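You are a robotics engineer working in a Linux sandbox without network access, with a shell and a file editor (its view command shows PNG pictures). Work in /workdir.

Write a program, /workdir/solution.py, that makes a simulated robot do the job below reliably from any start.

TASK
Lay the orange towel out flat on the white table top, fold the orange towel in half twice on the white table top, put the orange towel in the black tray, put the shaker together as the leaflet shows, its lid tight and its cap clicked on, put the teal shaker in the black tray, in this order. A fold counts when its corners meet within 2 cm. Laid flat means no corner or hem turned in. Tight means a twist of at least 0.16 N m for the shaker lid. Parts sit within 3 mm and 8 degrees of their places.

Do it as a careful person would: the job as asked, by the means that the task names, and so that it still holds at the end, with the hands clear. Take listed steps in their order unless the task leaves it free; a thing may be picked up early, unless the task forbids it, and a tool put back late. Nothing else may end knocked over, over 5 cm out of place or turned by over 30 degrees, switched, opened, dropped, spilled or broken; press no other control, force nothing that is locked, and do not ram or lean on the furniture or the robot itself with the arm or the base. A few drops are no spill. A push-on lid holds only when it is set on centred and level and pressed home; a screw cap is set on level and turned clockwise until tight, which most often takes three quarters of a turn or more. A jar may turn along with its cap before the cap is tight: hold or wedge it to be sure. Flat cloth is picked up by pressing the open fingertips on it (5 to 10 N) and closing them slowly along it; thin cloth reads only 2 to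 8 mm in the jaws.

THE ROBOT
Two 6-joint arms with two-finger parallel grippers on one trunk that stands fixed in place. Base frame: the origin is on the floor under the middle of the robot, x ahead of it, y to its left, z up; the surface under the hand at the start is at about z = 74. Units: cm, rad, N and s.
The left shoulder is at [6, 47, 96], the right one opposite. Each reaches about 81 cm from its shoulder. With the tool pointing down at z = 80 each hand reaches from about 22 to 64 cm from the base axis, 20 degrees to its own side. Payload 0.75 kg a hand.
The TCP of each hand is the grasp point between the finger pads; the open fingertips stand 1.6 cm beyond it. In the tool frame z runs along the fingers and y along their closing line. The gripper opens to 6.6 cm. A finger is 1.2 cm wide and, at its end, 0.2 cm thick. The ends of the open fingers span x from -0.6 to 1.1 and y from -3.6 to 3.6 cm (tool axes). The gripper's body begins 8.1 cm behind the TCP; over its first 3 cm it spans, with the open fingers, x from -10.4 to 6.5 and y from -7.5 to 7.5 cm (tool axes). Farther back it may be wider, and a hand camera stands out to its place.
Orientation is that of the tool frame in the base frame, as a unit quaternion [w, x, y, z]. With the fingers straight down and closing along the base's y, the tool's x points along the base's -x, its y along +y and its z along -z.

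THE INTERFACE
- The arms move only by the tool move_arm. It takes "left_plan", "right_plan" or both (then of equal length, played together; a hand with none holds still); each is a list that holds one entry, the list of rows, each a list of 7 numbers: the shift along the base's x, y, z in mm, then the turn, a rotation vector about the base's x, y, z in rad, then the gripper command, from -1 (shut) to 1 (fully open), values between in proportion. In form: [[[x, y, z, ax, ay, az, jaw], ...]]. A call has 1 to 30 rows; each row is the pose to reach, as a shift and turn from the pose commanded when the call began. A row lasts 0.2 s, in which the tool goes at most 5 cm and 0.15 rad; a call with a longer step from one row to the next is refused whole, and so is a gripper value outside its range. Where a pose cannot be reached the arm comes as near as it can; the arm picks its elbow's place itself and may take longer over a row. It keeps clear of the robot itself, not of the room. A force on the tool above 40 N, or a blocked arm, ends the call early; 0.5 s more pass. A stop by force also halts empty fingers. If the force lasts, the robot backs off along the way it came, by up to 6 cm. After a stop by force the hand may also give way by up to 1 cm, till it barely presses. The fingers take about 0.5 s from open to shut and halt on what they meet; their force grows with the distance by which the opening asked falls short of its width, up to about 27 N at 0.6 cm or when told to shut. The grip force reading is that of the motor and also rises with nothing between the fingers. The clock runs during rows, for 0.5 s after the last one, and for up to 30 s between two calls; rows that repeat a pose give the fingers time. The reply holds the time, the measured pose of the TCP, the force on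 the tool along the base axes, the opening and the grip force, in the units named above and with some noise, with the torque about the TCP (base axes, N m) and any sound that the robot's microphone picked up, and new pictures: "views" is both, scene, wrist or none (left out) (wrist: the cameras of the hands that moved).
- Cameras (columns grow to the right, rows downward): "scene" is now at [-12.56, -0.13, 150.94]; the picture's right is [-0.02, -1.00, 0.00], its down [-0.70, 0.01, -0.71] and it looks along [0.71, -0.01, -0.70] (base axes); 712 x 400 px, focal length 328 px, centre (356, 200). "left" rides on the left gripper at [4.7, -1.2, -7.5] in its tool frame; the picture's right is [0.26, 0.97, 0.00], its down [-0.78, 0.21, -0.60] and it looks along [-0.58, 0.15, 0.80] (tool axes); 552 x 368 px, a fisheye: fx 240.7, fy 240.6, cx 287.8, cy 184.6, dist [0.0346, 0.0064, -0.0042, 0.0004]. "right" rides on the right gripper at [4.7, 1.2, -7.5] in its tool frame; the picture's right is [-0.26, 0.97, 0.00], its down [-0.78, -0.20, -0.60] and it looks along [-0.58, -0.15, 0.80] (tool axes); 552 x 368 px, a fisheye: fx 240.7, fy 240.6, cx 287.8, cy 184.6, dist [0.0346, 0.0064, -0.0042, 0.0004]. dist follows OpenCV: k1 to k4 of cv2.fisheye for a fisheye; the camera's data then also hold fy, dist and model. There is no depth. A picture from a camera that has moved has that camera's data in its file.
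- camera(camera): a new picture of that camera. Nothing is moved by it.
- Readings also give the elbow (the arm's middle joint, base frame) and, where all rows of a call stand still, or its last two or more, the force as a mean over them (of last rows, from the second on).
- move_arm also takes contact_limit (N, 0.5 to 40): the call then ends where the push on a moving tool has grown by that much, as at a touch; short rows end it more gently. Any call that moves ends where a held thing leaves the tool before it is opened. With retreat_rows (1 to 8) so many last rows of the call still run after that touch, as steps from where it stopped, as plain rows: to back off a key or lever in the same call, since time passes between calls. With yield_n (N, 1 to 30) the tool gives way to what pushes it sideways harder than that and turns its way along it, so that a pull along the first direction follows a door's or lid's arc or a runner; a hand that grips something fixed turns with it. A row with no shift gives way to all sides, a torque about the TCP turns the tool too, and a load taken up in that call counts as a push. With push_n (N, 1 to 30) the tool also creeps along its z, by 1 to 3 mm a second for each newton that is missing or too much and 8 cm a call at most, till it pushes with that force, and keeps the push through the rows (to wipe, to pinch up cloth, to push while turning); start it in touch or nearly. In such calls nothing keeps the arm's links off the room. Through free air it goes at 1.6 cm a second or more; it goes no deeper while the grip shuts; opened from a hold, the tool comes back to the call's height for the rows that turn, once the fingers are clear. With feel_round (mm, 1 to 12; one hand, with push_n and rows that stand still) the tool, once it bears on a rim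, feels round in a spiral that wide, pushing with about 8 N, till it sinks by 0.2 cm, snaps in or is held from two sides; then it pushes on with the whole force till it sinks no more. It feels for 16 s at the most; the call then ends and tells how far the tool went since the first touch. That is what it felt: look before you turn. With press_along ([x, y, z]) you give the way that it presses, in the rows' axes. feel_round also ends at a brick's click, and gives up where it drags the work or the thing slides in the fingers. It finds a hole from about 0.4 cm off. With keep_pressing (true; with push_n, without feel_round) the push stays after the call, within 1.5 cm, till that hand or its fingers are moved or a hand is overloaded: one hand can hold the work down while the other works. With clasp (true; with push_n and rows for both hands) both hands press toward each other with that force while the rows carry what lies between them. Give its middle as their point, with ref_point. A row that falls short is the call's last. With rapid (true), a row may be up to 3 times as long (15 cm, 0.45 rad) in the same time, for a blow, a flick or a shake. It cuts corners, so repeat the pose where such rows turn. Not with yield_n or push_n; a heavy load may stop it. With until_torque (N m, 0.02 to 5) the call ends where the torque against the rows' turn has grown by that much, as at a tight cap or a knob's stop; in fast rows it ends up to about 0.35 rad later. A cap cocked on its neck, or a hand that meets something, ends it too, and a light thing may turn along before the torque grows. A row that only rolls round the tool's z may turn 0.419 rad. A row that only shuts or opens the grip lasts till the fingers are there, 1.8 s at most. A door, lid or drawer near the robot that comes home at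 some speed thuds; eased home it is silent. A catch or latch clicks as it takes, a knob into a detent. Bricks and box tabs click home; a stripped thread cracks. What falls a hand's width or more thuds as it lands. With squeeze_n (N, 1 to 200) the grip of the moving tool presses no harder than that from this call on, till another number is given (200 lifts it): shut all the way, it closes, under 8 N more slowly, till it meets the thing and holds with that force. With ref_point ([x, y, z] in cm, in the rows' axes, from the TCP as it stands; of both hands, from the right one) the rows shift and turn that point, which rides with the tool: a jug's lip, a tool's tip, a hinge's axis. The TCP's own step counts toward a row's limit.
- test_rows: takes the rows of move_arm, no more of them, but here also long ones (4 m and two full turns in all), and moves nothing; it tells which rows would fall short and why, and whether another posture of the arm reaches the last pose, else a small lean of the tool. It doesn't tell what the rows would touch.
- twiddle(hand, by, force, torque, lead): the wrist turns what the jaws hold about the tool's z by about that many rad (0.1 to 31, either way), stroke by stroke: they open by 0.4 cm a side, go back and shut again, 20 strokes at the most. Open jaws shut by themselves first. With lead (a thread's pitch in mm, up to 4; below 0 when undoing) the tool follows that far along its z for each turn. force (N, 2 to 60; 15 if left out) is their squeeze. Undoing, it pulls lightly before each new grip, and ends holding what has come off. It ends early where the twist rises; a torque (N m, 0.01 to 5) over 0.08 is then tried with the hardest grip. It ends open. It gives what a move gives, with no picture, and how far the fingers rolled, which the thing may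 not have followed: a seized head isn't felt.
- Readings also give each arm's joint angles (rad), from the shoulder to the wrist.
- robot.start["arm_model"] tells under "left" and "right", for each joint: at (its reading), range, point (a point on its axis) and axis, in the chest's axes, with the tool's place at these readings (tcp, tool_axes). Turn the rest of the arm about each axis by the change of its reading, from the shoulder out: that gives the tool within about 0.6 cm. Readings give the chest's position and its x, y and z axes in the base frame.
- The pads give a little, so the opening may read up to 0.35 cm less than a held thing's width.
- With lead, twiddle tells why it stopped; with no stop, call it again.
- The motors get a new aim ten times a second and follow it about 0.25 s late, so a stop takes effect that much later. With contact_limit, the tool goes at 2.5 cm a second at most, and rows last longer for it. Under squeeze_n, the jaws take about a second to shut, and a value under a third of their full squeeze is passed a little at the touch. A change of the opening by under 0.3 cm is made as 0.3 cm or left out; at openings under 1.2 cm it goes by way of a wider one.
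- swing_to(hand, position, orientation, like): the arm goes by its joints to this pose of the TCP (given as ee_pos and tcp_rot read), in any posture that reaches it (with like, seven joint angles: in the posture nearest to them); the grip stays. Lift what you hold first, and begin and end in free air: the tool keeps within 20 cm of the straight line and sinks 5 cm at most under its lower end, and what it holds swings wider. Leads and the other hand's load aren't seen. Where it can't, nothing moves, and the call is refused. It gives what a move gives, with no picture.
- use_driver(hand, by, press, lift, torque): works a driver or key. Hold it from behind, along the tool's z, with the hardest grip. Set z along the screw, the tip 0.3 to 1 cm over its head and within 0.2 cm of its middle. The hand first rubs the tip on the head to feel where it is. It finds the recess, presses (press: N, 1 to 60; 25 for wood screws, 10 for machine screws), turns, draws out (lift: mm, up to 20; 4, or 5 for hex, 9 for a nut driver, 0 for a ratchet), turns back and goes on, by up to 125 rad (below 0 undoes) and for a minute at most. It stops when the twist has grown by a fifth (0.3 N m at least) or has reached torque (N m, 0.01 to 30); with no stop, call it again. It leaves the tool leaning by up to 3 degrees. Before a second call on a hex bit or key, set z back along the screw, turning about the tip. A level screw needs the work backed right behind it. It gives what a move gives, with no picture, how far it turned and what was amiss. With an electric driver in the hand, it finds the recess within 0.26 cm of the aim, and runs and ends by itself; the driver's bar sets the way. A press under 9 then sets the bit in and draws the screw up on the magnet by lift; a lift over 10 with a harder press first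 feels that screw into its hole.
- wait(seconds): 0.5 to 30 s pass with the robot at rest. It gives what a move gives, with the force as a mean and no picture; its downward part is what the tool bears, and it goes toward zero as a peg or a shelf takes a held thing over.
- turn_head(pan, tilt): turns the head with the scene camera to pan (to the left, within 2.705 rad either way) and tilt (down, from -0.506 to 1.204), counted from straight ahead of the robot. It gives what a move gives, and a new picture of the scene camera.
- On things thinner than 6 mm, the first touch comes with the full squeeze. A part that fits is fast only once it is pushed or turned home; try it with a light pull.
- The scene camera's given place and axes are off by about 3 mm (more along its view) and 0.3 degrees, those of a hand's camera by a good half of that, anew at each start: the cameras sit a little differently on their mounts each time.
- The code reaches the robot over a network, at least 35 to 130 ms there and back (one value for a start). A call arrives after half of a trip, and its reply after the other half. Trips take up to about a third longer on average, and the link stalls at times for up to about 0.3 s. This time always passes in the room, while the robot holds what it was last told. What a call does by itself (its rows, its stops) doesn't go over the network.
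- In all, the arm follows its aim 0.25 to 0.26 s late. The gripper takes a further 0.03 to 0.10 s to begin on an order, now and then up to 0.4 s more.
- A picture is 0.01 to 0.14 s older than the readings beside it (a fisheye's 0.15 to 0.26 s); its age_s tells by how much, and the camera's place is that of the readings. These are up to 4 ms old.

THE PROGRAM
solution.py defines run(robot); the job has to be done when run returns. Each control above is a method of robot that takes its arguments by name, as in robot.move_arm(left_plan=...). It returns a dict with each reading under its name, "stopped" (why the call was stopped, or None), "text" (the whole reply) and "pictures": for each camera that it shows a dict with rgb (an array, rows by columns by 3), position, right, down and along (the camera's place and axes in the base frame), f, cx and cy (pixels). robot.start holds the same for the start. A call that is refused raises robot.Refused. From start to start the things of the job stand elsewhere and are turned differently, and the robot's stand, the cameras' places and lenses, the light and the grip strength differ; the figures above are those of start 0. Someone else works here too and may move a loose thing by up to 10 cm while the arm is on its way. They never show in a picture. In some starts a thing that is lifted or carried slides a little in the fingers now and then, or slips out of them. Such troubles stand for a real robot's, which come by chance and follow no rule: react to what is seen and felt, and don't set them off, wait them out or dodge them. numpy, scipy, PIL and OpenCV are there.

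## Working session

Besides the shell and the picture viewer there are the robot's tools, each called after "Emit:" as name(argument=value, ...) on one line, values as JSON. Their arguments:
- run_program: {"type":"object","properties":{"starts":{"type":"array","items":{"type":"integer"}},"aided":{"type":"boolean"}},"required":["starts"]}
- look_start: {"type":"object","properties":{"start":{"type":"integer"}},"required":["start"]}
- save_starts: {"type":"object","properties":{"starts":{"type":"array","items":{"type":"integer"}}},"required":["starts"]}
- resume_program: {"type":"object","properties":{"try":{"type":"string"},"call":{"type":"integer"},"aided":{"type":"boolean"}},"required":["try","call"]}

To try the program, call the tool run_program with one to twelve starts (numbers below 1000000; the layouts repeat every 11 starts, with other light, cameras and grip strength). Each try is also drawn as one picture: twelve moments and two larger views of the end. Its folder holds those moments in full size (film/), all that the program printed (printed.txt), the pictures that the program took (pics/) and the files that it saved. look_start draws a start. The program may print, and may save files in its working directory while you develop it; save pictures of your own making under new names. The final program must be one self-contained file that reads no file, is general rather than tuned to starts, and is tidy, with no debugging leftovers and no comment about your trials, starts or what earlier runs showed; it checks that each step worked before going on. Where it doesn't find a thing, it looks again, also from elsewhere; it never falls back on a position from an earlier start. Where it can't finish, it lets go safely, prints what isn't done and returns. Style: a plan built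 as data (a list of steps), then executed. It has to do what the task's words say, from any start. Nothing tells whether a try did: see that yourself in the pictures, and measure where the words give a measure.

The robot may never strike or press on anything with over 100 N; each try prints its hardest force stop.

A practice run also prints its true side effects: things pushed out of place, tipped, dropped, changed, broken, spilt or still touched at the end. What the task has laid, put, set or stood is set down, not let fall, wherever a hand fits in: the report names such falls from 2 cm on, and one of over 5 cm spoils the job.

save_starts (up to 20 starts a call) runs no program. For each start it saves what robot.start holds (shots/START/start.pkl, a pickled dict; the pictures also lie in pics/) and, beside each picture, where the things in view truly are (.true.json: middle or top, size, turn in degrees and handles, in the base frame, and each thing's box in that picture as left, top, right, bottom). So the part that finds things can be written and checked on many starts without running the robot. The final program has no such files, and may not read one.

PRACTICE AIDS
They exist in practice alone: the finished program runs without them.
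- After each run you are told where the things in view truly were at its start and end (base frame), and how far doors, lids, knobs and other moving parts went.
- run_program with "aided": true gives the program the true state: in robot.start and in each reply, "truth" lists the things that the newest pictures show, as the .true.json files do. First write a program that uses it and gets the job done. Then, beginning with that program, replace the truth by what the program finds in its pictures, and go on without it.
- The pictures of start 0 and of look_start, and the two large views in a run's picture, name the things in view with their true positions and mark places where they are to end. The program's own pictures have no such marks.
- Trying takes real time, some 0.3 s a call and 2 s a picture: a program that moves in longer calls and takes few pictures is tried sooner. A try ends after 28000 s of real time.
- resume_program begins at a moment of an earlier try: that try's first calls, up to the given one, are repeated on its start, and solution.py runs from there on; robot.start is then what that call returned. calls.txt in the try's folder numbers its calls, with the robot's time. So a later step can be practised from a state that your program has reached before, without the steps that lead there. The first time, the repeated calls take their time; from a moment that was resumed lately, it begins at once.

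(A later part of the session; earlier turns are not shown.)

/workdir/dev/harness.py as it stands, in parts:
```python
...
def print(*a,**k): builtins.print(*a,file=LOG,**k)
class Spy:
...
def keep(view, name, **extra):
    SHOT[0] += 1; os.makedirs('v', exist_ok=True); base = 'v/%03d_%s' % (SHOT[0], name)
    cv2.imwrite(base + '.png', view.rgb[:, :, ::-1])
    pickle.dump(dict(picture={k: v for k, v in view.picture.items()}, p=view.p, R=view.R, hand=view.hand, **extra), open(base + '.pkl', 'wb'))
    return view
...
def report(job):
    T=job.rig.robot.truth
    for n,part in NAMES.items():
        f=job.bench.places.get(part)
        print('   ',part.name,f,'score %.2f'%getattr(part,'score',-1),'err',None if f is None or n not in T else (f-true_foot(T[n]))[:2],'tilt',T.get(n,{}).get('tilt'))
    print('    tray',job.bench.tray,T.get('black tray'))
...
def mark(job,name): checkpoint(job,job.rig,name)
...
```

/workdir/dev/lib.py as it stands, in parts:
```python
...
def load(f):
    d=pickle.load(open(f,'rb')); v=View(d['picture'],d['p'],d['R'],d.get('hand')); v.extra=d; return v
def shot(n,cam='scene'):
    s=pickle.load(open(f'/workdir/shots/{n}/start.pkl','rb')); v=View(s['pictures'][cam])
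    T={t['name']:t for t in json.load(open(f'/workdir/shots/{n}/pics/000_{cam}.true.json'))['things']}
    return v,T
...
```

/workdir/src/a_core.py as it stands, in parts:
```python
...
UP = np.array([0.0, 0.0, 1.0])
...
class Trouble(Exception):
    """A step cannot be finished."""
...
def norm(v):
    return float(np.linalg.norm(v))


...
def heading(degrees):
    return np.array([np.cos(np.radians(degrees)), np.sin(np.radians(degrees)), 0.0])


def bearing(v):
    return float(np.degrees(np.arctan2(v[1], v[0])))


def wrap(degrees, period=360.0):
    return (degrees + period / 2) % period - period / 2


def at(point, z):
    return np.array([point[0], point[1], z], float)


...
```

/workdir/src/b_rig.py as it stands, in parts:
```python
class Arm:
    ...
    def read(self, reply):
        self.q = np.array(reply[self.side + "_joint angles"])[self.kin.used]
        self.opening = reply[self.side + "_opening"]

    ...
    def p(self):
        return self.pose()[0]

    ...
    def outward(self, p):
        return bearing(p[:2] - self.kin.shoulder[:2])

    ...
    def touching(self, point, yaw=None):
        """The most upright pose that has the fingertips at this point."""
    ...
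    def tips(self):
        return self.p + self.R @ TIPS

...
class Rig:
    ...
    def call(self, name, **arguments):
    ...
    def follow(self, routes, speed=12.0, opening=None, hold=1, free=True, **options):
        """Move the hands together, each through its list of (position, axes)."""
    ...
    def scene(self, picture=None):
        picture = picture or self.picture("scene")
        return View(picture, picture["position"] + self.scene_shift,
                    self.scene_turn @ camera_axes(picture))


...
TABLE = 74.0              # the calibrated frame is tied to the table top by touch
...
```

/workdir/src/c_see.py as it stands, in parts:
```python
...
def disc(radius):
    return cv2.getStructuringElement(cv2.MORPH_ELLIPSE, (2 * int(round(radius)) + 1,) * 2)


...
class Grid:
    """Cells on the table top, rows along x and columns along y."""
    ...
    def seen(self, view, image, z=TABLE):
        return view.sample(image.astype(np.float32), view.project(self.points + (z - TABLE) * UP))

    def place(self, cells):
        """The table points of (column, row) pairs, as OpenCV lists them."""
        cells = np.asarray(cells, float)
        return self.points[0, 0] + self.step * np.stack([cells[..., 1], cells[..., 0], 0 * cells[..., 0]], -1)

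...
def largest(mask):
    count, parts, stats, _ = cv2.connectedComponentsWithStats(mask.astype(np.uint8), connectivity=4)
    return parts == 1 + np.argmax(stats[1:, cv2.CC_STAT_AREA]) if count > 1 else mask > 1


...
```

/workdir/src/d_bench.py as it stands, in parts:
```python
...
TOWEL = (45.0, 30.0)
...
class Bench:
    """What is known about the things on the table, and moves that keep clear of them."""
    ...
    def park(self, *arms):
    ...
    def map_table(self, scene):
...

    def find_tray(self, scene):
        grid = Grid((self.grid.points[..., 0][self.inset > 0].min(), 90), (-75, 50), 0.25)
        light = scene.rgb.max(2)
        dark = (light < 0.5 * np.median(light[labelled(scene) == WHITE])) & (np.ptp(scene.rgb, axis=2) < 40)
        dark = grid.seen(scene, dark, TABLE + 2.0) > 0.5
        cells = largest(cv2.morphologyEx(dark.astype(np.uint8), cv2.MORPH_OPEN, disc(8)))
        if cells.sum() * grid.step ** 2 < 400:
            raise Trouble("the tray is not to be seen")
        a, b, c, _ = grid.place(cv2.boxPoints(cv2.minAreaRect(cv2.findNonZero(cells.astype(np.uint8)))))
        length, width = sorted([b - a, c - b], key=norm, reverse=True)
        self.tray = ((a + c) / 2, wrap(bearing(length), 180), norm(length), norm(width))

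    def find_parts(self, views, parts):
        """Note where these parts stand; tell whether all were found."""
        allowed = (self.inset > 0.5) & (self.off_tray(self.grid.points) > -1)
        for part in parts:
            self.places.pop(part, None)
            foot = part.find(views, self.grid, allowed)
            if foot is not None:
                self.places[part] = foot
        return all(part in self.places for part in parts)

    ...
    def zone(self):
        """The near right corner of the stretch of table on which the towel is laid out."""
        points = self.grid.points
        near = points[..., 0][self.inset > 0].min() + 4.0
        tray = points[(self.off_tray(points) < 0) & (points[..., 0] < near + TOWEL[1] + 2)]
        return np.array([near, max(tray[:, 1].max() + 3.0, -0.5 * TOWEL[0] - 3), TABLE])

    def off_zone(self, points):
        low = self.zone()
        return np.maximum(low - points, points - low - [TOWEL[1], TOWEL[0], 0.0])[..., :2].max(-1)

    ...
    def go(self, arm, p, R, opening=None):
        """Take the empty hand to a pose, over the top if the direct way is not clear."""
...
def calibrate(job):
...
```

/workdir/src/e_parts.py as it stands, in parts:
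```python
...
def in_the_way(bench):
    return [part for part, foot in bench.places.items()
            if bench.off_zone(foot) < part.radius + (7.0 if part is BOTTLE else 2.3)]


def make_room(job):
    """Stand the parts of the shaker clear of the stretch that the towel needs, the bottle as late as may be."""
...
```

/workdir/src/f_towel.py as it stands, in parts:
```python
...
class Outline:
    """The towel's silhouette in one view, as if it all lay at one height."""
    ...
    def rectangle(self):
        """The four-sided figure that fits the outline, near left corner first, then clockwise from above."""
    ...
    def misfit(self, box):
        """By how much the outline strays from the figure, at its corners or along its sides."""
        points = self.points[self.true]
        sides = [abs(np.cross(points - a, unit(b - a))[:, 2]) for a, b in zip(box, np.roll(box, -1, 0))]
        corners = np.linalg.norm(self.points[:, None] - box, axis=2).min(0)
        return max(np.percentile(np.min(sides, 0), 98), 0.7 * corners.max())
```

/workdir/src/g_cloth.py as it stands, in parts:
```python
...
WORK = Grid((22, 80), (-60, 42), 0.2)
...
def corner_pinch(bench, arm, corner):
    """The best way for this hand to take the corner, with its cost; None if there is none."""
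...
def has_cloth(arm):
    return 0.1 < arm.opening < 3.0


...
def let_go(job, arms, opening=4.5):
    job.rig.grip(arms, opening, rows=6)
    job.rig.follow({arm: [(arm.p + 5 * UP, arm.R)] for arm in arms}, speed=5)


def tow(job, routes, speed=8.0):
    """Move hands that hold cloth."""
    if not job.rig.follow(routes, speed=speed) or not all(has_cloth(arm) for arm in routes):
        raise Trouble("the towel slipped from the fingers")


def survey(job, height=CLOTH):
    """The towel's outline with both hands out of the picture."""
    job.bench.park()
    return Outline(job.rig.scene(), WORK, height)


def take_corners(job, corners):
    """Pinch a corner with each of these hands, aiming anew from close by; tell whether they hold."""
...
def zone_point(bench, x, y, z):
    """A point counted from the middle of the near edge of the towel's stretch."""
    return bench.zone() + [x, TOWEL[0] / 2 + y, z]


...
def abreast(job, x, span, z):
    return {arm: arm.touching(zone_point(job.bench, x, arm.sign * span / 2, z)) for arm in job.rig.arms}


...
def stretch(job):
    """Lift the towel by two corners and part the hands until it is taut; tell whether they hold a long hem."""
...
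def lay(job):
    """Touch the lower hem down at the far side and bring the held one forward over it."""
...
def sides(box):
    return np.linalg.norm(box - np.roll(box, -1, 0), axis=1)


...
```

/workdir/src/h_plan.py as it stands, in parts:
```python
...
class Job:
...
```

```bash
cd /workdir && cat src/g_cloth.py dev/harness.py dev/x6.py dev/lib.py dev/last.py dev/mos.py dev/build.py
```

```text
# ---------------------------------------------------------------- handling the towel

WORK = Grid((22, 80), (-60, 42), 0.2)


class Pinch:
    """How a hand takes hold of cloth: where its fingertips meet, and from which opening.

    At an edge one finger rests on the cloth; the hand shifts by `pin` as it closes,
    so that this finger stays put while the other sweeps the hem up.
    """

    def __init__(self, spot, R, opening, pin):
        self.spot, self.R, self.opening, self.pin = spot, R, opening, pin

    def start(self):
        """The TCP when the open fingertips just touch the table."""
        p = self.spot - self.pin - self.R @ TIPS
        return p + (TABLE - lowest_tip(p, self.R, self.opening)) * UP

    def fits(self, bench, arm):
        points = hand_points(self.start(), self.R, self.opening)
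        return (all(arm.reaches(self.start() + up * UP, self.R, 0.6) for up in (-0.6, 7.0))
                and bench.room(points).min() > 0.5 and bench.off_tray(points[points[:, 2] < TABLE + 4]).min() > 0.2)


def corner_pinch(bench, arm, corner):
    """The best way for this hand to take the corner, with its cost; None if there is none."""
    options = []
    for off in range(-180, 180, 15):
        yaw = bearing(corner.inward) + off
        swing = abs(wrap(yaw - arm.outward(corner.point)))
        closing = heading(yaw + 90) * np.sign(heading(yaw + 90) @ corner.inward)
        edgewise = min(1.0, 1.42 * closing @ corner.inward)
        for lean in range(0, 37, 4) if swing < 40 else (0,) * (swing < 110):
            pinch = Pinch(corner.point + (1.8 + 0.7 * edgewise) * corner.inward, tool(yaw, lean),
                          5.5 - 1.9 * edgewise, 1.2 * edgewise * closing)
            if pinch.fits(bench, arm):
                options.append((0.01 * lean + 0.002 * swing + 0.001 * abs(off) + 0.3 * (off % 45 > 0)
                                + 0.2 * edgewise, pinch))
                break
    return min(options, key=lambda option: option[0], default=None)


def has_cloth(arm):
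    return 0.1 < arm.opening < 3.0


def hover(job, pinches):
    """Bring the open hands over their pinches and give what their cameras see."""
    for arm, pinch in pinches.items():
        job.bench.go(arm, pinch.start() + 6 * UP, pinch.R, opening=FULL_OPENING)
    return {arm: job.rig.look(arm) for arm in pinches}


def corner_near(view, point, inward, height=CLOTH):
    """The corner that a close view shows at about this place, or None."""
    corners = [corner for corner in Outline(view, Grid.around(point, 11), height).corners()
               if corner.inward @ inward > 0.8 and norm(corner.point - point) < 2.5]
    return min(corners, key=lambda corner: corner.flaw, default=None)


def pinch_up(job, pinches):
    """Press the open fingertips on the cloth, close them slowly and lift; tell whether all hands hold it."""
    rig = job.rig
    for arm, pinch in pinches.items():
        rig.move(arm, pinch.start() + 1.5 * UP, pinch.R, opening=pinch.opening)
    rig.follow({arm: [(pinch.start() + 1.5 * UP, pinch.R)] for arm, pinch in pinches.items()})
    rig.follow({arm: [(pinch.start() - 0.6 * UP, pinch.R)] for arm, pinch in pinches.items()}, speed=2, free=False)
    shifts = np.minimum(1, (np.arange(12) + 1.5) / 10)
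    rig.send({arm: (arm.aims([(pinch.start() - 0.6 * UP + shift * pinch.pin, pinch.R, None) for shift in shifts]),
                    list(np.linspace(arm.jaw, -1, 11)[1:])) for arm, pinch in pinches.items()},
             free=False, squeeze_n=200)
    rig.follow({arm: [(arm.p + 2.5 * UP, arm.R)] for arm in pinches}, speed=5)
    return all(has_cloth(arm) for arm in pinches)


def let_go(job, arms, opening=4.5):
    job.rig.grip(arms, opening, rows=6)
    job.rig.follow({arm: [(arm.p + 5 * UP, arm.R)] for arm in arms}, speed=5)


def tow(job, routes, speed=8.0):
    """Move hands that hold cloth."""
    if not job.rig.follow(routes, speed=speed) or not all(has_cloth(arm) for arm in routes):
        raise Trouble("the towel slipped from the fingers")


def survey(job, height=CLOTH):
    """The towel's outline with both hands out of the picture."""
    job.bench.park()
    return Outline(job.rig.scene(), WORK, height)


def take_corners(job, corners):
    """Pinch a corner with each of these hands, aiming anew from close by; tell whether they hold."""
    bench = job.bench
    views = hover(job, {arm: corner_pinch(bench, arm, corner)[1] for arm, corner in corners.items()})
    pinches = {}
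    for arm, corner in corners.items():
        seen = corner_near(views[arm], corner.point, corner.inward)
        option = seen and corner_pinch(bench, arm, seen)
        if not option:
            return False
        pinches[arm] = option[1]
    return pinch_up(job, pinches)


# ---------------------------------------------------------------- spreading the towel

def zone_point(bench, x, y, z):
    """A point counted from the middle of the near edge of the towel's stretch."""
    return bench.zone() + [x, TOWEL[0] / 2 + y, z]


def true_corners(outline):
    return sorted((corner for corner in outline.corners() if corner.flaw < 1.15), key=lambda corner: corner.flaw)


def draw_out(job, arm, twist):
    """Hang the towel from the held corner and trail it over the table, where it opens like a kite.

    Give the corner at the other end of the held corner's long hem, if it has come to lie free.
    """
    bench, side = job.bench, arm.sign
    hang, way = at((bench.zone()[0] + 8, -12 * side), TABLE), heading(70 * side)

    def over(along, up):
        point = hang + along * way + up * UP
        return arm.touching(point, arm.outward(point) + twist * side)

    first = at(arm.tips + 4 * side * heading(90), max(arm.tips[2] + 12, TABLE + 14))
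    tow(job, {arm: [arm.touching(first), over(22, 46), over(12, 57), over(0, 57)]}, speed=11)
    job.rig.call("wait", seconds=1.5)
    tow(job, {arm: [over(0, 53), over(10, 47.5), over(38, 21)]})
    corners = [corner for corner in true_corners(Outline(job.rig.scene(), WORK))
               if 12 < (corner.point - hang) @ way < 27 and corner_pinch(bench, job.rig.other(arm), corner)]
    return corners[0] if corners else None


def abreast(job, x, span, z):
    return {arm: arm.touching(zone_point(job.bench, x, arm.sign * span / 2, z)) for arm in job.rig.arms}


def tow_abreast(job, places, span, speed=8.0):
    poses = [abreast(job, x, span, z) for x, z in places]
    tow(job, {arm: [pose[arm] for pose in poses] for arm in job.rig.arms}, speed)


def stretch(job):
    """Lift the towel by two corners and part the hands until it is taut; tell whether they hold a long hem."""
    left, right = job.rig.arms
    tow(job, {arm: [arm.touching(at(arm.tips, max(arm.tips[2], TABLE + 10)))] for arm in job.rig.arms})
    apart = norm(left.tips - right.tips)
    for span in (26.0, 28.5, 33.0, 37.0, 40.5, 42.5, 44.5, 46.0):
        if span > min(apart - 3, 40):
            tow_abreast(job, [(22, 31.5)], span)
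            apart = norm(left.tips - right.tips)
            if apart < span - 0.9:
                break
    print('apart', apart)
    return TOWEL[0] - 6 < apart < TOWEL[0] - 0.5


def lay(job):
    """Touch the lower hem down at the far side and bring the held one forward over it."""
    span = norm(job.rig.left.tips - job.rig.right.tips) - 0.2
    tow_abreast(job, [(31.0, 31.5)], span, speed=7)
    job.rig.call("wait", seconds=1.5)
    tow_abreast(job, [(30.2, 29.0), (23.0, 25.5), (12.9, 15.9), (3.9, 2.9), (2.4, 1.0)], span)
    let_go(job, job.rig.arms)


def sides(box):
    return np.linalg.norm(box - np.roll(box, -1, 0), axis=1)


def lies_as(outline, depth, length, within):
    """Whether the outline is a clean oblong of this size."""
    box = outline.rectangle()
    return box is not None and outline.misfit(box) < within and abs(sides(box) - [depth, length] * 2).max() < within


def is_flat(job):
    outline = survey(job)
    return lies_as(outline, TOWEL[1], TOWEL[0], 1.0) and job.bench.off_zone(outline.rectangle()).max() < 3.5


def spread(job):
    """One go at laying the towel flat: by a long hem if its ends lie ready, else by way of the kite."""
    bench, (left, right) = job.bench, job.rig.arms
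    corners = true_corners(survey(job))
    hems = [(a, b) for a in corners for b in corners
            if abs(norm(a.point - b.point) - TOWEL[0]) < 2.5 and a.point[1] > b.point[1] + 25
            and corner_pinch(bench, left, a) and corner_pinch(bench, right, b)]
    if hems:
        ends = min(hems, key=lambda hem: hem[0].point[0] + hem[1].point[0])
        if take_corners(job, dict(zip((left, right), ends))) and stretch(job):
            return lay(job)
        raise Trouble("the ends of the hem were missed")
    options = [(corner.flaw + option[0] + 0.3 * (arm is left), arm, corner) for arm in (left, right)
               for corner in corners for option in [corner_pinch(bench, arm, corner)] if option]
    if not options:
        raise Trouble("no corner of the towel lies free")
    _, arm, corner = min(options, key=lambda option: option[0])
    other = job.rig.other(arm)
    if not take_corners(job, {arm: corner}):
        raise Trouble("the corner of the towel was missed")
    for twist in (30, 70, -10, 100, -60):
        corner = draw_out(job, arm, twist)
        if corner is not None:
            if take_corners(job, {other: corner}) and stretch(job):
                return lay(job)
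            let_go(job, [other])
            bench.park(other)
    raise Trouble("no long hem of the towel came free")


# ---------------------------------------------------------------- folding the towel

def page_turn(arm, start, end, yaw):
    """A half circle for the fingertips, so that the cloth rolls over without dragging what lies below."""
    radius, R0, R1 = norm((end - start)[:2]) / 2, arm.R, arm.touching(end, yaw)[1]
    route = []
    for angle in (25, 45, 65, 90, 115, 135, 150, 165, 180):
        c, s, _ = heading(angle)
        point = at((start + end) / 2 - c * (end - start) / 2, end[2] + (TABLE + radius - end[2]) * s)
        R = expm(min(1, angle / 135) * logm(R1 @ R0.T)) @ R0
        route.append((point - R @ TIPS, R) if arm.reaches(point - R @ TIPS, R) else arm.touching(point, yaw))
    return route


def turn_over(job, routes):
    tow(job, {arm: route[:-3] for arm, route in routes.items()}, speed=7)
    tow(job, {arm: route[-3:] for arm, route in routes.items()}, speed=5)
    let_go(job, list(routes))


SKEW = 0.9


def fold_lengthwise(job):
    """Both hands take the near corners and lay them on the far ones."""
    left, right = job.rig.arms
    box = survey(job).rectangle()
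    ahead, across = unit(box[1] + box[2] - box[0] - box[3]), unit(box[0] + box[1] - box[2] - box[3])
    near, far = {left: box[0], right: box[3]}, {left: box[1], right: box[2]}

    def pinches():
        return {arm: Pinch(corner + 2.0 * ahead - 1.5 * arm.sign * across, tool(bearing(ahead) - 90 * arm.sign),
                           3.6, 1.2 * ahead) for arm, corner in near.items()}

    for arm, view in hover(job, pinches()).items():
        seen = corner_near(view, near[arm], unit(ahead - arm.sign * across))
        if seen is None:
            raise Trouble("a corner of the towel is not where it was seen")
        print('near', arm.side, near[arm], seen.point)
        near[arm] = seen.point
    if not pinch_up(job, pinches()):
        raise Trouble("a corner of the towel was missed")
    turn_over(job, {arm: page_turn(arm, pinch.spot, far[arm] - 2.0 * ahead + (SKEW - 1.5 * arm.sign) * across + UP,
                                   bearing(ahead) - 90 * arm.sign) for arm, pinch in pinches().items()})


def is_strip(job):
    return lies_as(survey(job, 2 * CLOTH), TOWEL[1] / 2 + 0.2, TOWEL[0], 1.2)


def end_pinch(job, box, depth, opening, lean, height):
    """Take the right end of the folded towel in the middle, aiming anew from close by."""
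    arm = job.rig.right
    across = unit(box[0] + box[1] - box[2] - box[3])
    ahead = np.cross(across, UP)

    def pinch(corner):
        return {arm: Pinch(corner - 7.5 * ahead + depth * across, tool(bearing(ahead), lean, bearing(across)),
                           opening, 0.57 * depth * across)}

    seen = corner_near(hover(job, pinch(box[2]))[arm], box[2], unit(across - ahead), height)
    print('end', box[2], seen and seen.point)
    if not pinch_up(job, pinch(box[2])):
        raise Trouble("the end of the towel was missed")
    return ahead, across


def fold_crosswise(job):
    """The right hand takes the strip's end, draws the other end within its reach, and lays the one on the other."""
    rig, arm = job.rig, job.rig.right
    box = survey(job, 2 * CLOTH).rectangle()
    ahead, across = end_pinch(job, box, 2.1, 4.0, 8, 2 * CLOTH)
    start = at(arm.tips, TABLE)
    tow(job, {arm: [arm.touching(start - back * across + up * UP, bearing(ahead))
                    for back, up in ((1, 6), (7, 10), (18, 12))]}, speed=6)
    corners = Outline(rig.scene(), WORK, 2 * CLOTH).corners()
    far = max((c for c in corners if c.inward @ unit(-across - ahead) > 0.8), key=lambda c: c.point[1], default=None)
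    if far is None:
        raise Trouble("the left end of the towel is not to be seen")
    across = -max(far.hems, key=lambda hem: abs(hem[1]))
    ahead = np.cross(across, UP)
    print('far', far.point, across, far.flaw)
    end = far.point - 8.0 * ahead - 3.4 * across + 1.6 * UP
    turn_over(job, {arm: page_turn(arm, end - 39 * across, end, bearing(ahead))[1:]})


def is_folded(job):
    return lies_as(survey(job, 3 * CLOTH), TOWEL[1] / 2 + 1.0, TOWEL[0] / 2, 1.6)


def stow_towel(job):
    """Lift the folded towel by its last fold and lay it in the near half of the tray."""
    rig, bench, arm = job.rig, job.bench, job.rig.right
    box = survey(job, 3 * CLOTH).rectangle()
    bench.find_tray(rig.scene())
    ahead, across = end_pinch(job, box, 2.8, 6.0, 12, 3 * CLOTH)
    start = at(arm.tips, TABLE)
    tow(job, {arm: [arm.touching(start + over * across + up * UP, bearing(ahead))
                    for over, up in ((1, 8), (5, 17), (7, 27))]}, speed=6)
    middle, along, length, _ = bench.tray
    spine = middle - (length / 2 - 6.0) * heading(along)

    def over_tray(places):
        return {arm: [arm.touching(spine + out * heading(along) + up * UP, along + 90) for out, up in places]}

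    tow(job, over_tray([(20, 27)]), speed=10)
    rig.call("wait", seconds=1.5)
    tow(job, over_tray([(19.5, 22), (14, 18), (5.5, 10), (0, 2.2)]), speed=6)
    let_go(job, [arm], 5.5)


# ================= development harness =================
import pickle, os, time, traceback
np.set_printoptions(precision=2, suppress=True, linewidth=170)
import builtins
LOG=open('log.txt','w',buffering=1) if os.path.basename(os.getcwd())!='workdir' else None
def print(*a,**k): builtins.print(*a,file=LOG,**k)
class Spy:
    def __init__(s, robot, n=0): s.robot = robot; s.Refused = robot.Refused; s.start = robot.start; s.n = n; s.truth = {}; s.note(robot.start)
    def note(s, r):
        for t in r.get('truth', []): s.truth[t['name']] = t
    def __getattr__(s, name):
        if name.startswith('__'): raise AttributeError(name)
        def f(**k):
            s.n += 1
            r = getattr(s.robot, name)(**k); s.note(r)
            if r.get('stopped'): print('   [%d] %s STOPPED: %s' % (s.n, name, r['stopped']))
            known = ('time', 'left_', 'right_', 'chest', 'head', 'left joints', 'right joints', 'taken', 'stopped', 'stops so far')
            extra = [l for l in r['text'].split('\n') if not l.startswith(known)]
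            if extra: print('   [%d] %s: %s' % (s.n, name, ' | '.join(extra)[:500]))
            return r
        return f
def checkpoint(obj, rig, name):
    spy = rig.robot; rig.robot = None; reply = rig.reply; rig.reply = None
    with open('ck_%s.pkl' % name, 'wb') as f: Pk(f).dump((obj, spy.n))
    rig.robot = spy; rig.reply = reply
    print('== checkpoint', name, 'call', spy.n, 't', reply.get('time'), 'real %.0f' % (time.time() - T0))
class Pk(pickle.Pickler):
    def persistent_id(s, o):
        if isinstance(o, Part): return o.name.upper()
        return o.__name__ if (isinstance(o, type) or callable(o)) and globals().get(getattr(o, '__name__', '')) is o and getattr(o, '__module__', '') == __name__ else None
class Unp(pickle.Unpickler):
    def persistent_load(s, n): return globals()[n]
def restore(path): return Unp(open('/workdir/runs/' + path, 'rb')).load()
SHOT = [0]
def keep(view, name, **extra):
    SHOT[0] += 1; os.makedirs('v', exist_ok=True); base = 'v/%03d_%s' % (SHOT[0], name)
    cv2.imwrite(base + '.png', view.rgb[:, :, ::-1])
    pickle.dump(dict(picture={k: v for k, v in view.picture.items()}, p=view.p, R=view.R, hand=view.hand, **extra), open(base + '.pkl', 'wb'))
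    return view
T0 = time.time()
NAMES={'teal shaker':BOTTLE,'whisk ball':BALL,'carry ring':RING,'yellow strainer':STRAINER,'shaker lid':LID,'spout cap':CAP}
def true_foot(t):
    c=at(t['centre'],t['foot_top_z'][0])
    return c-1.2*heading(t['yaw']) if t['name']=='carry ring' else c
def report(job):
    T=job.rig.robot.truth
    for n,part in NAMES.items():
        f=job.bench.places.get(part)
        print('   ',part.name,f,'score %.2f'%getattr(part,'score',-1),'err',None if f is None or n not in T else (f-true_foot(T[n]))[:2],'tilt',T.get(n,{}).get('tilt'))
    print('    tray',job.bench.tray,T.get('black tray'))
def resume(robot, path):
    job,n=restore(path); job.rig.robot=Spy(robot,n); job.rig.reply=robot.start; return job
def mark(job,name): checkpoint(job,job.rig,name)
_look=Rig.look; _scene=Rig.scene
def look(s,arm): return keep(_look(s,arm),'%s_c%d'%(arm.side,s.robot.n))
def scene(s,picture=None): return _scene(s,picture) if picture is not None else keep(_scene(s),'scene_c%d'%s.robot.n)
Rig.look=look; Rig.scene=scene
def tw(job, tag):
    rig=job.rig; keep(_scene(rig), tag + '_scene'); t = rig.robot.truth['orange towel']; c=np.array(t['own_corners'])
    print('>>',tag, 'c%d'%rig.robot.n, t['own_corners'], t['lies_open'], t['top_z'], 'open', rig.left.opening, rig.right.opening, 'sides', np.linalg.norm((c-np.roll(c,-1,0))[:,:2],axis=1)); return c
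def traced(name):
    f=globals()[name]
    def g(job,*a,**k):
        r=f(job,*a,**k); print(name,'->',r if np.isscalar(r) or r is None else r.point); tw(job,name); return r
    globals()[name]=g
for n in ('draw_out','stretch','pinch_up'): traced(n)
_tc=true_corners
def true_corners(o):
    print('   corners',[(c.point[:2].round(1).tolist(),round(bearing(c.inward)),float(round(c.flaw,2))) for c in o.corners()]); return _tc(o)
_la=lies_as
def lies_as(o,*a):
    b=o.rectangle(); print('   box',b[:,:2].round(1).tolist(),sides(b),'misfit %.2f'%o.misfit(b),'area',o.area); return _la(o,*a)
def towel(job, first=0):
    for k,(do,check) in enumerate([(spread,is_flat),(fold_lengthwise,is_strip),(fold_crosswise,is_folded),(stow_towel,lambda j:j.bench.park())]):
        if k<first: continue
        do(job); print('CHECK',do.__name__,check(job)); tw(job,do.__name__); mark(job,do.__name__)
def run(robot):
    try: main(robot)
    except Exception: print(traceback.format_exc()); builtins.print(traceback.format_exc().splitlines()[-1])
def main(robot):
    job = Job(Spy(robot))
    calibrate(job); report(job); mark(job,'cal')
    print('zone',job.bench.zone(),[p.name for p in in_the_way(job.bench)])
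    make_room(job); job.bench.park(); tw(job,'room'); report(job); mark(job,'room')
    towel(job)
import glob,pickle,json,time,numpy as np
np.set_printoptions(precision=2, suppress=True, linewidth=170)
exec(''.join(open(f).read() for f in sorted(glob.glob('/workdir/src/*.py'))))
def load(f):
    d=pickle.load(open(f,'rb')); v=View(d['picture'],d['p'],d['R'],d.get('hand')); v.extra=d; return v
def shot(n,cam='scene'):
    s=pickle.load(open(f'/workdir/shots/{n}/start.pkl','rb')); v=View(s['pictures'][cam])
    T={t['name']:t for t in json.load(open(f'/workdir/shots/{n}/pics/000_{cam}.true.json'))['things']}
    return v,T
def save(name,im): cv2.imwrite('/workdir/tmp/'+name,im[:,:,::-1] if im.ndim==3 else im)
def mosaic(ims,cols):
    H=max(i.shape[0] for i in ims);W=max(i.shape[1] for i in ims); rows=(len(ims)+cols-1)//cols
    M=np.zeros((rows*H,cols*W,3),np.uint8)
    for k,i in enumerate(ims): M[k//cols*H:k//cols*H+i.shape[0],k%cols*W:k%cols*W+i.shape[1]]=i if i.ndim==3 else i[...,None]
    return M
PAL=np.array([(255,255,255),(150,150,150),(255,0,255),(0,0,0),(255,230,0),(255,110,0),(0,160,160),(0,0,200)],np.uint8)
def draw(im,v,part,foot,axes=np.eye(3),col=(255,0,0),z=1):
    m=part.mask(v,foot,axes,np.zeros(2,int),np.array(v.rgb.shape[1::-1]),z)
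    cs,_=cv2.findContours(m,cv2.RETR_LIST,cv2.CHAIN_APPROX_NONE); cv2.drawContours(im,cs,-1,col,1); return im
NAMES={'teal shaker':BOTTLE,'whisk ball':BALL,'carry ring':RING,'yellow strainer':STRAINER,'shaker lid':LID,'spout cap':CAP}
def true_foot(t):
    c=at(t['centre'],t['foot_top_z'][0])
    return c-1.2*heading(t['yaw']) if t['name']=='carry ring' else c
import sys,glob,os,subprocess
# usage: last.py cols scale [pattern...] : mosaic of the last run's kept views (scene cropped to table, hands to fingers)
run=sorted(glob.glob('/workdir/runs/*_start*'))[-1] if not os.environ.get('RUN') else glob.glob('/workdir/runs/'+os.environ['RUN']+'*')[0]
cols,sc=sys.argv[1:3]; pats=sys.argv[3:] or ['']
fs=[f for p in pats for f in sorted(glob.glob(run+'/v/*'+p+'*.png'))]
args=[f+(':170,40,550,320' if 'scene' in f else ':90,0,470,280') for f in fs]
subprocess.run(['python3','/workdir/dev/mos.py','/workdir/tmp/m.png',cols,sc,'1']+args); print(run,len(fs))
import sys,cv2,numpy as np,glob
# usage: mos.py out cols scale rot180 files...
out,cols,sc,r=sys.argv[1],int(sys.argv[2]),float(sys.argv[3]),int(sys.argv[4])
import os
if os.path.exists(out): os.remove(out)
ims=[]
for f in sys.argv[5:]:
    crop=None
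    if ':' in f: f,c=f.split(':'); crop=list(map(int,c.split(',')))
    f=sorted(glob.glob(f))[0]; im=cv2.imread(f)
    if crop: im=im[crop[1]:crop[3],crop[0]:crop[2]]
    if r and 'scene' not in f: im=im[::-1,::-1]
    im=cv2.resize(im,None,fx=sc,fy=sc,interpolation=cv2.INTER_CUBIC if sc>1 else cv2.INTER_AREA)
    cv2.putText(im,f.split('/')[-1][:-4],(2,12),0,0.45,(255,0,255),1)
    ims.append(im)
H=max(i.shape[0] for i in ims);W=max(i.shape[1] for i in ims)
rows=(len(ims)+cols-1)//cols
M=np.zeros((rows*H,cols*W,3),np.uint8)
for k,i in enumerate(ims): M[k//cols*H:k//cols*H+i.shape[0],k%cols*W:k%cols*W+i.shape[1]]=i
cv2.imwrite(out,M)
import sys,glob
parts=[open(f).read() for f in sorted(glob.glob('/workdir/src/*.py'))]
if len(sys.argv)>1: parts+=[open('/workdir/dev/harness.py').read(),open(sys.argv[1]).read()]
s=''.join(parts); compile(s,'solution.py','exec'); open('/workdir/solution.py','w').write(s); print(s.count('\n'),'lines')
```

View /workdir/start0/pics/000_scene.png

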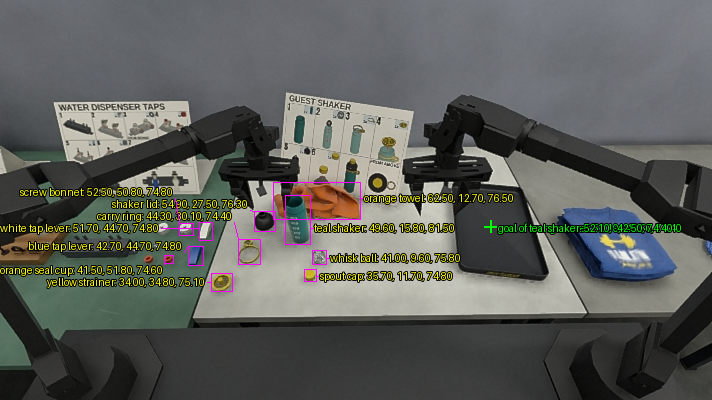

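```bash
cd /workdir && ls runs | tail -30 && ls runs/023_start0 runs/023_start0/v | head -80 && cat shots/0/pics/000_scene.true.json | python3 -c "
import json,sys
d=json.load(sys.stdin)
for t in d['things']: print(t)
"
```

```text
006_start4
007_start4
008_start4
009_start4
010_start4
011_start4
012_start4
013_start4
014_start4
015_start4
016_start4
017_start4
018_start4
019_start4
020_start4
021_start4
022_start0
022_start1
022_start3
022_start5
022_start7
022_start9
023_start0
023_start1
023_start10
023_start2
023_start5
023_start6
023_start7
023_start8
runs/023_start0:
calls.txt
ck_cal.pkl
ck_room.pkl
film
film.png
log.txt
pics
printed.txt
solution.py
v

runs/023_start0/v:
001_left_c62.pkl
001_left_c62.png
002_left_c66.pkl
002_left_c66.png
003_left_c78.pkl
003_left_c78.png
004_left_c81.pkl
004_left_c81.png
005_left_c84.pkl
005_left_c84.png
006_left_c99.pkl
006_left_c99.png
007_left_c102.pkl
007_left_c102.png
008_left_c106.pkl
008_left_c106.png
009_left_c121.pkl
009_left_c121.png
010_room_scene.pkl
010_room_scene.png
011_scene_c125.pkl
011_scene_c125.png
{'name': 'orange towel', 'centre': [62.5, 12.7, 76.5], 'corners': [[56.5, -2.1, 74.3], [61.9, -1.9, 74.8], [68.7, 22.5, 74.3], [58.1, 23.6, 75.3]], 'top_z': 82.8, 'own_corners': [[65.9, 21.6, 74.3], [59.9, 7.1, 74.3], [56.5, -2.1, 74.3], [67.2, 23.5, 74.3]], 'lies_open': 0.24, 'box': [273, 182, 360, 219]}
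{'name': 'white table top', 'top': [59.5, -9.0, 74.0], 'size': [95.2, 68.0], 'yaw': -90.0}
{'name': 'black tray', 'top': [52.1, -42.5, 74.4], 'size': [22.4, 34.4], 'yaw': -99.0}
{'name': 'teal shaker', 'centre': [49.6, 15.8, 81.5], 'size': [5.7, 5.7, 15.0], 'yaw': -106.0, 'tilt': 0, 'foot_top_z': [74.0, 89.0], 'box': [285, 195, 310, 244]}
{'name': 'whisk ball', 'centre': [41.0, 9.6, 75.8], 'size': [3.8, 3.8, 3.6], 'yaw': -88.0, 'tilt': 0, 'foot_top_z': [74.0, 77.6], 'box': [312, 250, 326, 264]}
{'name': 'yellow strainer', 'centre': [34.0, 34.8, 75.1], 'size': [5.1, 5.1, 2.2], 'yaw': -79.0, 'tilt': 0, 'foot_top_z': [74.0, 76.2], 'box': [211, 273, 232, 291]}
{'name': 'carry ring', 'centre': [44.3, 30.1, 74.4], 'size': [8.3, 5.9, 0.8], 'yaw': 16.0, 'tilt': 0, 'foot_top_z': [74.0, 74.8], 'box': [238, 239, 260, 264]}
{'name': 'shaker lid', 'centre': [54.9, 27.5, 76.3], 'size': [6.0, 6.0, 4.7], 'yaw': 87.0, 'tilt': 0, 'foot_top_z': [74.0, 78.7], 'box': [254, 211, 275, 231]}
{'name': 'spout cap', 'centre': [35.7, 11.7, 74.8], 'size': [2.9, 2.9, 1.6], 'yaw': 89.0, 'tilt': 0, 'foot_top_z': [74.0, 75.6], 'box': [304, 269, 316, 281]}
{'name': 'blue tap lever', 'centre': [42.7, 44.7, 74.8], 'size': [2.2, 5.7, 1.6], 'yaw': -90.0, 'tilt': 0, 'foot_top_z': [74.0, 75.7], 'box': [188, 246, 203, 265]}
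{'name': 'white tap lever', 'centre': [51.7, 44.7, 74.8], 'size': [2.2, 5.7, 1.6], 'yaw': -90.0, 'tilt': 0, 'foot_top_z': [74.0, 75.7], 'box': [199, 222, 212, 240]}
{'name': 'orange seal cup', 'centre': [41.5, 51.8, 74.6], 'size': [1.9, 1.9, 1.2], 'yaw': -90.0, 'tilt': 0, 'foot_top_z': [74.0, 75.2], 'box': [164, 255, 173, 263]}
{'name': 'coil spring', 'centre': [46.5, 51.7, 74.7], 'size': [1.4, 1.4, 1.4], 'yaw': -90.0, 'tilt': 0, 'foot_top_z': [74.0, 75.4]}
{'name': 'screw bonnet', 'centre': [52.5, 50.8, 74.8], 'size': [3.4, 3.4, 1.7], 'yaw': 90.0, 'tilt': 0, 'foot_top_z': [74.0, 75.7], 'box': [179, 223, 193, 235]}
```

```bash
cd /workdir && python3 - <<'E'
import re
s=open('src/d_bench.py').read()
old=s[s.index("    def find_tray(self, scene):"):s.index("    def find_parts(self, views, parts):")]
new='''    def find_tray(self, scene):
        grid = Grid((self.grid.points[..., 0][self.inset > 0].min() + 1, 90), (-75, 50), 0.25)
        light = scene.rgb.max(2)
        white = np.percentile(self.grid.seen(scene, light)[self.inset > 0], 70)
        dark = (light < 0.5 * white) & (np.ptp(scene.rgb, axis=2) < 0.2 * white)
        dark = ndimage.binary_fill_holes(grid.seen(scene, dark, TABLE + 2.0) > 0.5)
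        cells = largest(cv2.morphologyEx(dark.astype(np.uint8), cv2.MORPH_OPEN, disc(12)))
        if cells.sum() * grid.step ** 2 < 400:
            raise Trouble("the tray is not to be seen")
        a, b, c, _ = grid.place(cv2.boxPoints(cv2.minAreaRect(cv2.findNonZero(cells.astype(np.uint8)))))
        length, width = sorted([b - a, c - b], key=norm, reverse=True)
        self.tray = ((a + c) / 2, wrap(bearing(length), 180), norm(length), norm(width))

'''
open('src/d_bench.py','w').write(s.replace(old,new))
E
cat > tmp/t.py <<'E'
import sys; sys.path.insert(0,'dev')
from lib import *
for r in sorted(glob.glob('runs/02[23]_start*')):
    n=int(r.split('start')[1])
    fs=sorted(glob.glob(r+'/v/*scene*.pkl'))
    if not fs: continue
    v=load(fs[0]); b=Bench(None); b.map_table(v)
    T=shot(n)[1]['black tray']
    print(r,b.tray[0][:2]-T['top'][:2],'%.1f'%wrap(b.tray[1]-T['yaw']-90,180),'%.1f %.1f'%b.tray[2:], b.zone())
E
python3 tmp/t.py
```

```text
runs/022_start0 [-0.04 -0.51] -0.2 37.0 24.1 [ 29.25 -25.25  74.  ]Traceback (most recent call last):
  File "/workdir/tmp/t.py", line 9, in <module>
    print(r,b.tray[0][:2]-T['top'][:2],'%.1f'%wrap(b.tray[1]-T['yaw']-90,180),'%.1f %.1f'%b.tray[2:], b.zone())
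                          ~^^^^^^^
KeyError: 'top'
```

```bash
cd /workdir && python3 - <<'E'
import json
for n in range(11):
    d=json.load(open(f'shots/{n}/pics/000_scene.true.json'))
    print(n,[t for t in d['things'] if 'tray' in t['name']])
E
sed -i "s/T\['top'\]\[:2\]/T.get('top',T.get('centre'))[:2]/" tmp/t.py; python3 tmp/t.py
```

```text
0 [{'name': 'black tray', 'top': [52.1, -42.5, 74.4], 'size': [22.4, 34.4], 'yaw': -99.0}]
1 [{'name': 'black tray', 'top': [50.9, -41.2, 74.4], 'size': [22.4, 34.4], 'yaw': -83.0}, {'name': 'black tray', 'centre': [50.9, -41.2, 75.4], 'size': [23.0, 35.0, 2.8], 'yaw': -83.0, 'tilt': 0, 'foot_top_z': [74.0, 76.8], 'box': [406, 121, 507, 208]}]
2 [{'name': 'black tray', 'top': [56.2, -45.7, 74.4], 'size': [22.4, 34.4], 'yaw': -88.0}]
3 [{'name': 'black tray', 'top': [50.7, -39.1, 74.4], 'size': [22.4, 34.4], 'yaw': -77.0}]
4 [{'name': 'black tray', 'top': [50.0, -40.0, 74.4], 'size': [22.4, 34.4], 'yaw': -104.0}]
5 [{'name': 'black tray', 'top': [53.4, -43.9, 74.4], 'size': [22.4, 34.4], 'yaw': -83.0}, {'name': 'black tray', 'centre': [53.4, -43.9, 75.4], 'size': [23.0, 35.0, 2.8], 'yaw': -83.0, 'tilt': 0, 'foot_top_z': [74.0, 76.8], 'box': [456, 108, 562, 199]}]
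6 [{'name': 'black tray', 'top': [59.6, -39.9, 74.4], 'size': [22.4, 34.4], 'yaw': -86.0}]
7 [{'name': 'black tray', 'top': [46.1, -43.7, 74.4], 'size': [22.4, 34.4], 'yaw': -97.0}]
8 [{'name': 'black tray', 'top': [46.0, -38.6, 74.4], 'size': [22.4, 34.4], 'yaw': -83.0}]
9 [{'name': 'black tray', 'top': [47.0, -41.1, 74.4], 'size': [22.4, 34.4], 'yaw': -92.0}, {'name': 'black tray', 'centre': [47.0, -41.1, 75.4], 'size': [23.0, 35.0, 2.8], 'yaw': -92.0, 'tilt': 0, 'foot_top_z': [74.0, 76.8], 'box': [407, 170, 494, 251]}]
10 [{'name': 'black tray', 'top': [49.9, -41.2, 74.4], 'size': [22.4, 34.4], 'yaw': -97.0}, {'name': 'black tray', 'centre': [49.9, -41.2, 75.4], 'size': [23.0, 35.0, 2.8], 'yaw': -97.0, 'tilt': 0, 'foot_top_z': [74.0, 76.8], 'box': [419, 144, 501, 225]}]
runs/022_start0 [-0.04 -0.51] -0.2 37.0 24.1 [ 29.25 -25.25  74.  ]
runs/022_start1 [0.11 0.26] -0.1 36.5 23.9 [ 29.5  -24.75  74.  ]
runs/022_start3 [0.5  0.33] 0.4 36.4 24.3 [ 29.5 -21.   74. ]
runs/022_start9 [-0.32 -0.06] -0.3 36.7 23.7 [ 29.  -25.5  74. ]
runs/023_start0 [ 0.16 -0.44] -0.5 37.2 24.1 [ 29.5 -25.   74. ]
runs/023_start1 [-0.01  0.26] -0.2 36.4 23.9 [ 29.5  -24.75  74.  ]
runs/023_start10 [-0.64 -0.22] -0.4 36.6 23.6 [ 28.75 -24.5   74.  ]
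runs/023_start2 [ 0.56 -0.04] -0.1 37.3 24.4 [ 29.5 -25.5  74. ]
runs/023_start5 [-0.43 -0.13] 0.5 36.5 24.5 [ 29.  -25.5  74. ]
runs/023_start6 [-0.09  0.62] 0.4 36.8 23.8 [ 29.25 -24.25  74.  ]
runs/023_start7 [-0.06  0.46] 0.7 36.5 24.2 [ 29.  -25.5  74. ]
```

```bash
cd /workdir && python3 - <<'E'
s=open('src/g_cloth.py').read()
old=s[s.index("def true_corners(outline):"):s.index("def abreast(job")]
new='''def true_corners(outline, flaw=1.2):
    return sorted((corner for corner in outline.corners() if corner.flaw < flaw), key=lambda corner: corner.flaw)


def draw_out(job, arm, twist):
    """Hang the towel from the held corner and trail it over the table, where it opens like a kite.

    Its tail and the corner that comes down last are the ends of a long hem. If both lie
    free, give them, each with the hand that can take it.
    """
    bench, other, side = job.bench, job.rig.other(arm), arm.sign
    hang, way = at((bench.zone()[0] + 8, -12 * side), TABLE), heading(70 * side)

    def over(along, up):
        point = hang + along * way + up * UP
        return arm.touching(point, arm.outward(point) + twist * side)

    first = at(arm.tips + 4 * side * heading(90), max(arm.tips[2] + 12, TABLE + 14))
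    tow(job, {arm: [arm.touching(first), over(22, 46), over(12, 57), over(0, 57)]}, speed=11)
    job.rig.call("wait", seconds=1.5)
    tow(job, {arm: [over(0, 53), over(10, 47.5), over(38, 21)]})
    corners = true_corners(Outline(job.rig.scene(), WORK))
    for tail, last in itertools.permutations(corners, 2):
        if ((tail.point - hang) @ way < 14 and 26 < (last.point - hang) @ way < 42 and norm(tail.point - last.point) > 24
                and corner_pinch(bench, other, tail) and corner_pinch(bench, arm, last)):
            return {other: tail, arm: last}
    return None


def set_aside(job, arm, corner):
    """Put the held cloth down where it neither covers this corner nor drags it."""
    spots = np.array([corner.point + 20 * heading(way) for way in range(0, 360, 10)])
    cost = (3 * np.maximum(job.bench.off_zone(spots) + 4, 0) + 0.3 * np.linalg.norm(spots - arm.tips, axis=1)
            - (spots - corner.point) @ corner.inward)
    spot = spots[np.argmin(cost)]
    tow(job, {arm: [arm.touching(spot + up * UP) for up in (14, 3)]})
    let_go(job, [arm])


'''
s=s.replace(old,new)
old=s[s.index("def spread(job):"):s.index("# ---------------------------------------------------------------- folding the towel")]
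new='''def free_hem(job, outline):
    """Bring the two ends of a long hem to lie free; give them, each with the hand that can take it."""
    bench, (left, right) = job.bench, job.rig.arms
    corners = true_corners(outline)
    hems = [(a, b) for a in corners for b in corners
            if abs(norm(a.point - b.point) - TOWEL[0]) < 2.5 and a.point[1] > b.point[1] + 25
            and corner_pinch(bench, left, a) and corner_pinch(bench, right, b)]
    if hems:
        return dict(zip((left, right), min(hems, key=lambda hem: hem[0].point[0] + hem[1].point[0])))
    options = [(corner.flaw + option[0] + 0.6 * (arm is left), arm, corner) for arm in (left, right)
               for corner in true_corners(outline, 2.0) for option in [corner_pinch(bench, arm, corner)] if option]
    if not options:
        raise Trouble("no corner of the towel lies free")
    _, arm, corner = min(options, key=lambda option: option[0])
    if not take_corners(job, {arm: corner}):
        raise Trouble("the corner of the towel was missed")
    for twist in (-60, -20, -100, 30, 80):
        ends = draw_out(job, arm, twist)
        if ends:
            set_aside(job, arm, ends[arm])
            return ends
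    raise Trouble("no long hem of the towel came free")


def spread(job):
    """Lift the towel by the ends of a long hem, draw it taut and lay it down."""
    if not take_corners(job, free_hem(job, survey(job))):
        raise Trouble("the ends of the hem were missed")
    if not stretch(job):
        raise Trouble("the hands do not hold a long hem")
    lay(job)


def drop_cloth(job):
    """Lower whatever cloth the hands hold onto the table and let it go."""
    arms = [arm for arm in job.rig.arms if has_cloth(arm)]
    if arms:
        offsets = {arm: arm.sign * 10 * (len(arms) - 1) for arm in arms}
        job.rig.follow({arm: [arm.touching(zone_point(job.bench, x, offsets[arm], z)) for x, z in ((20, 20), (8, 3))]
                        for arm in arms}, speed=8)
        let_go(job, arms)


'''
s=s.replace(old,new)
open('src/g_cloth.py','w').write(s)
E
cat > dev/x6.py <<'E'
def tw(job, tag):
    rig=job.rig; keep(_scene(rig), tag + '_scene'); t = rig.robot.truth['orange towel']; c=np.array(t['own_corners'])
    print('>>',tag, 'c%d'%rig.robot.n, t['own_corners'], t['lies_open'], t['top_z'], 'open', rig.left.opening, rig.right.opening, 'sides', np.linalg.norm((c-np.roll(c,-1,0))[:,:2],axis=1), 'diag', np.linalg.norm((c-np.roll(c,2,0))[:2,:2],axis=1)); return c
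def traced(name):
    f=globals()[name]
    def g(job,*a,**k):
        r=f(job,*a,**k); print(name,a[1:] if name=='draw_out' else '','->',r if np.isscalar(r) or r is None else {x.side:c.point for x,c in r.items()}); tw(job,name); return r
    globals()[name]=g
for n in ('draw_out','stretch','pinch_up','set_aside'): traced(n)
_tc=true_corners
def true_corners(o,*a):
    print('   corners',[(c.point[:2].round(1).tolist(),round(bearing(c.inward)),float(round(c.flaw,2))) for c in o.corners()]); return _tc(o,*a)
_la=lies_as
def lies_as(o,*a):
    b=o.rectangle(); print('   box',b[:,:2].round(1).tolist(),sides(b),'misfit %.2f'%o.misfit(b),'area',o.area); return _la(o,*a)
def towel(job, first=0):
    for k,(do,check) in enumerate([(spread,is_flat),(fold_lengthwise,is_strip),(fold_crosswise,is_folded),(stow_towel,lambda j:j.bench.park())]):
        if k<first: continue
        for attempt in range(3 if k==0 else 1):
            try: do(job); ok=check(job)
            except Trouble as e:
                print('TROUBLE',e); ok=False
                if k: raise
                drop_cloth(job)
            print('CHECK',do.__name__,ok); tw(job,do.__name__); mark(job,do.__name__)
            if ok: break
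        if k==0 and not ok: return
def run(robot):
    try: main(robot)
    except Exception: print(traceback.format_exc()); builtins.print(traceback.format_exc().splitlines()[-1])
def main(robot):
    job = Job(Spy(robot))
    calibrate(job); report(job); mark(job,'cal')
    print('zone',job.bench.zone(),[p.name for p in in_the_way(job.bench)])
    make_room(job); job.bench.park(); tw(job,'room'); report(job); mark(job,'room')
    towel(job)
E
python3 dev/build.py dev/x6.py
```

```text
1666 lines
```

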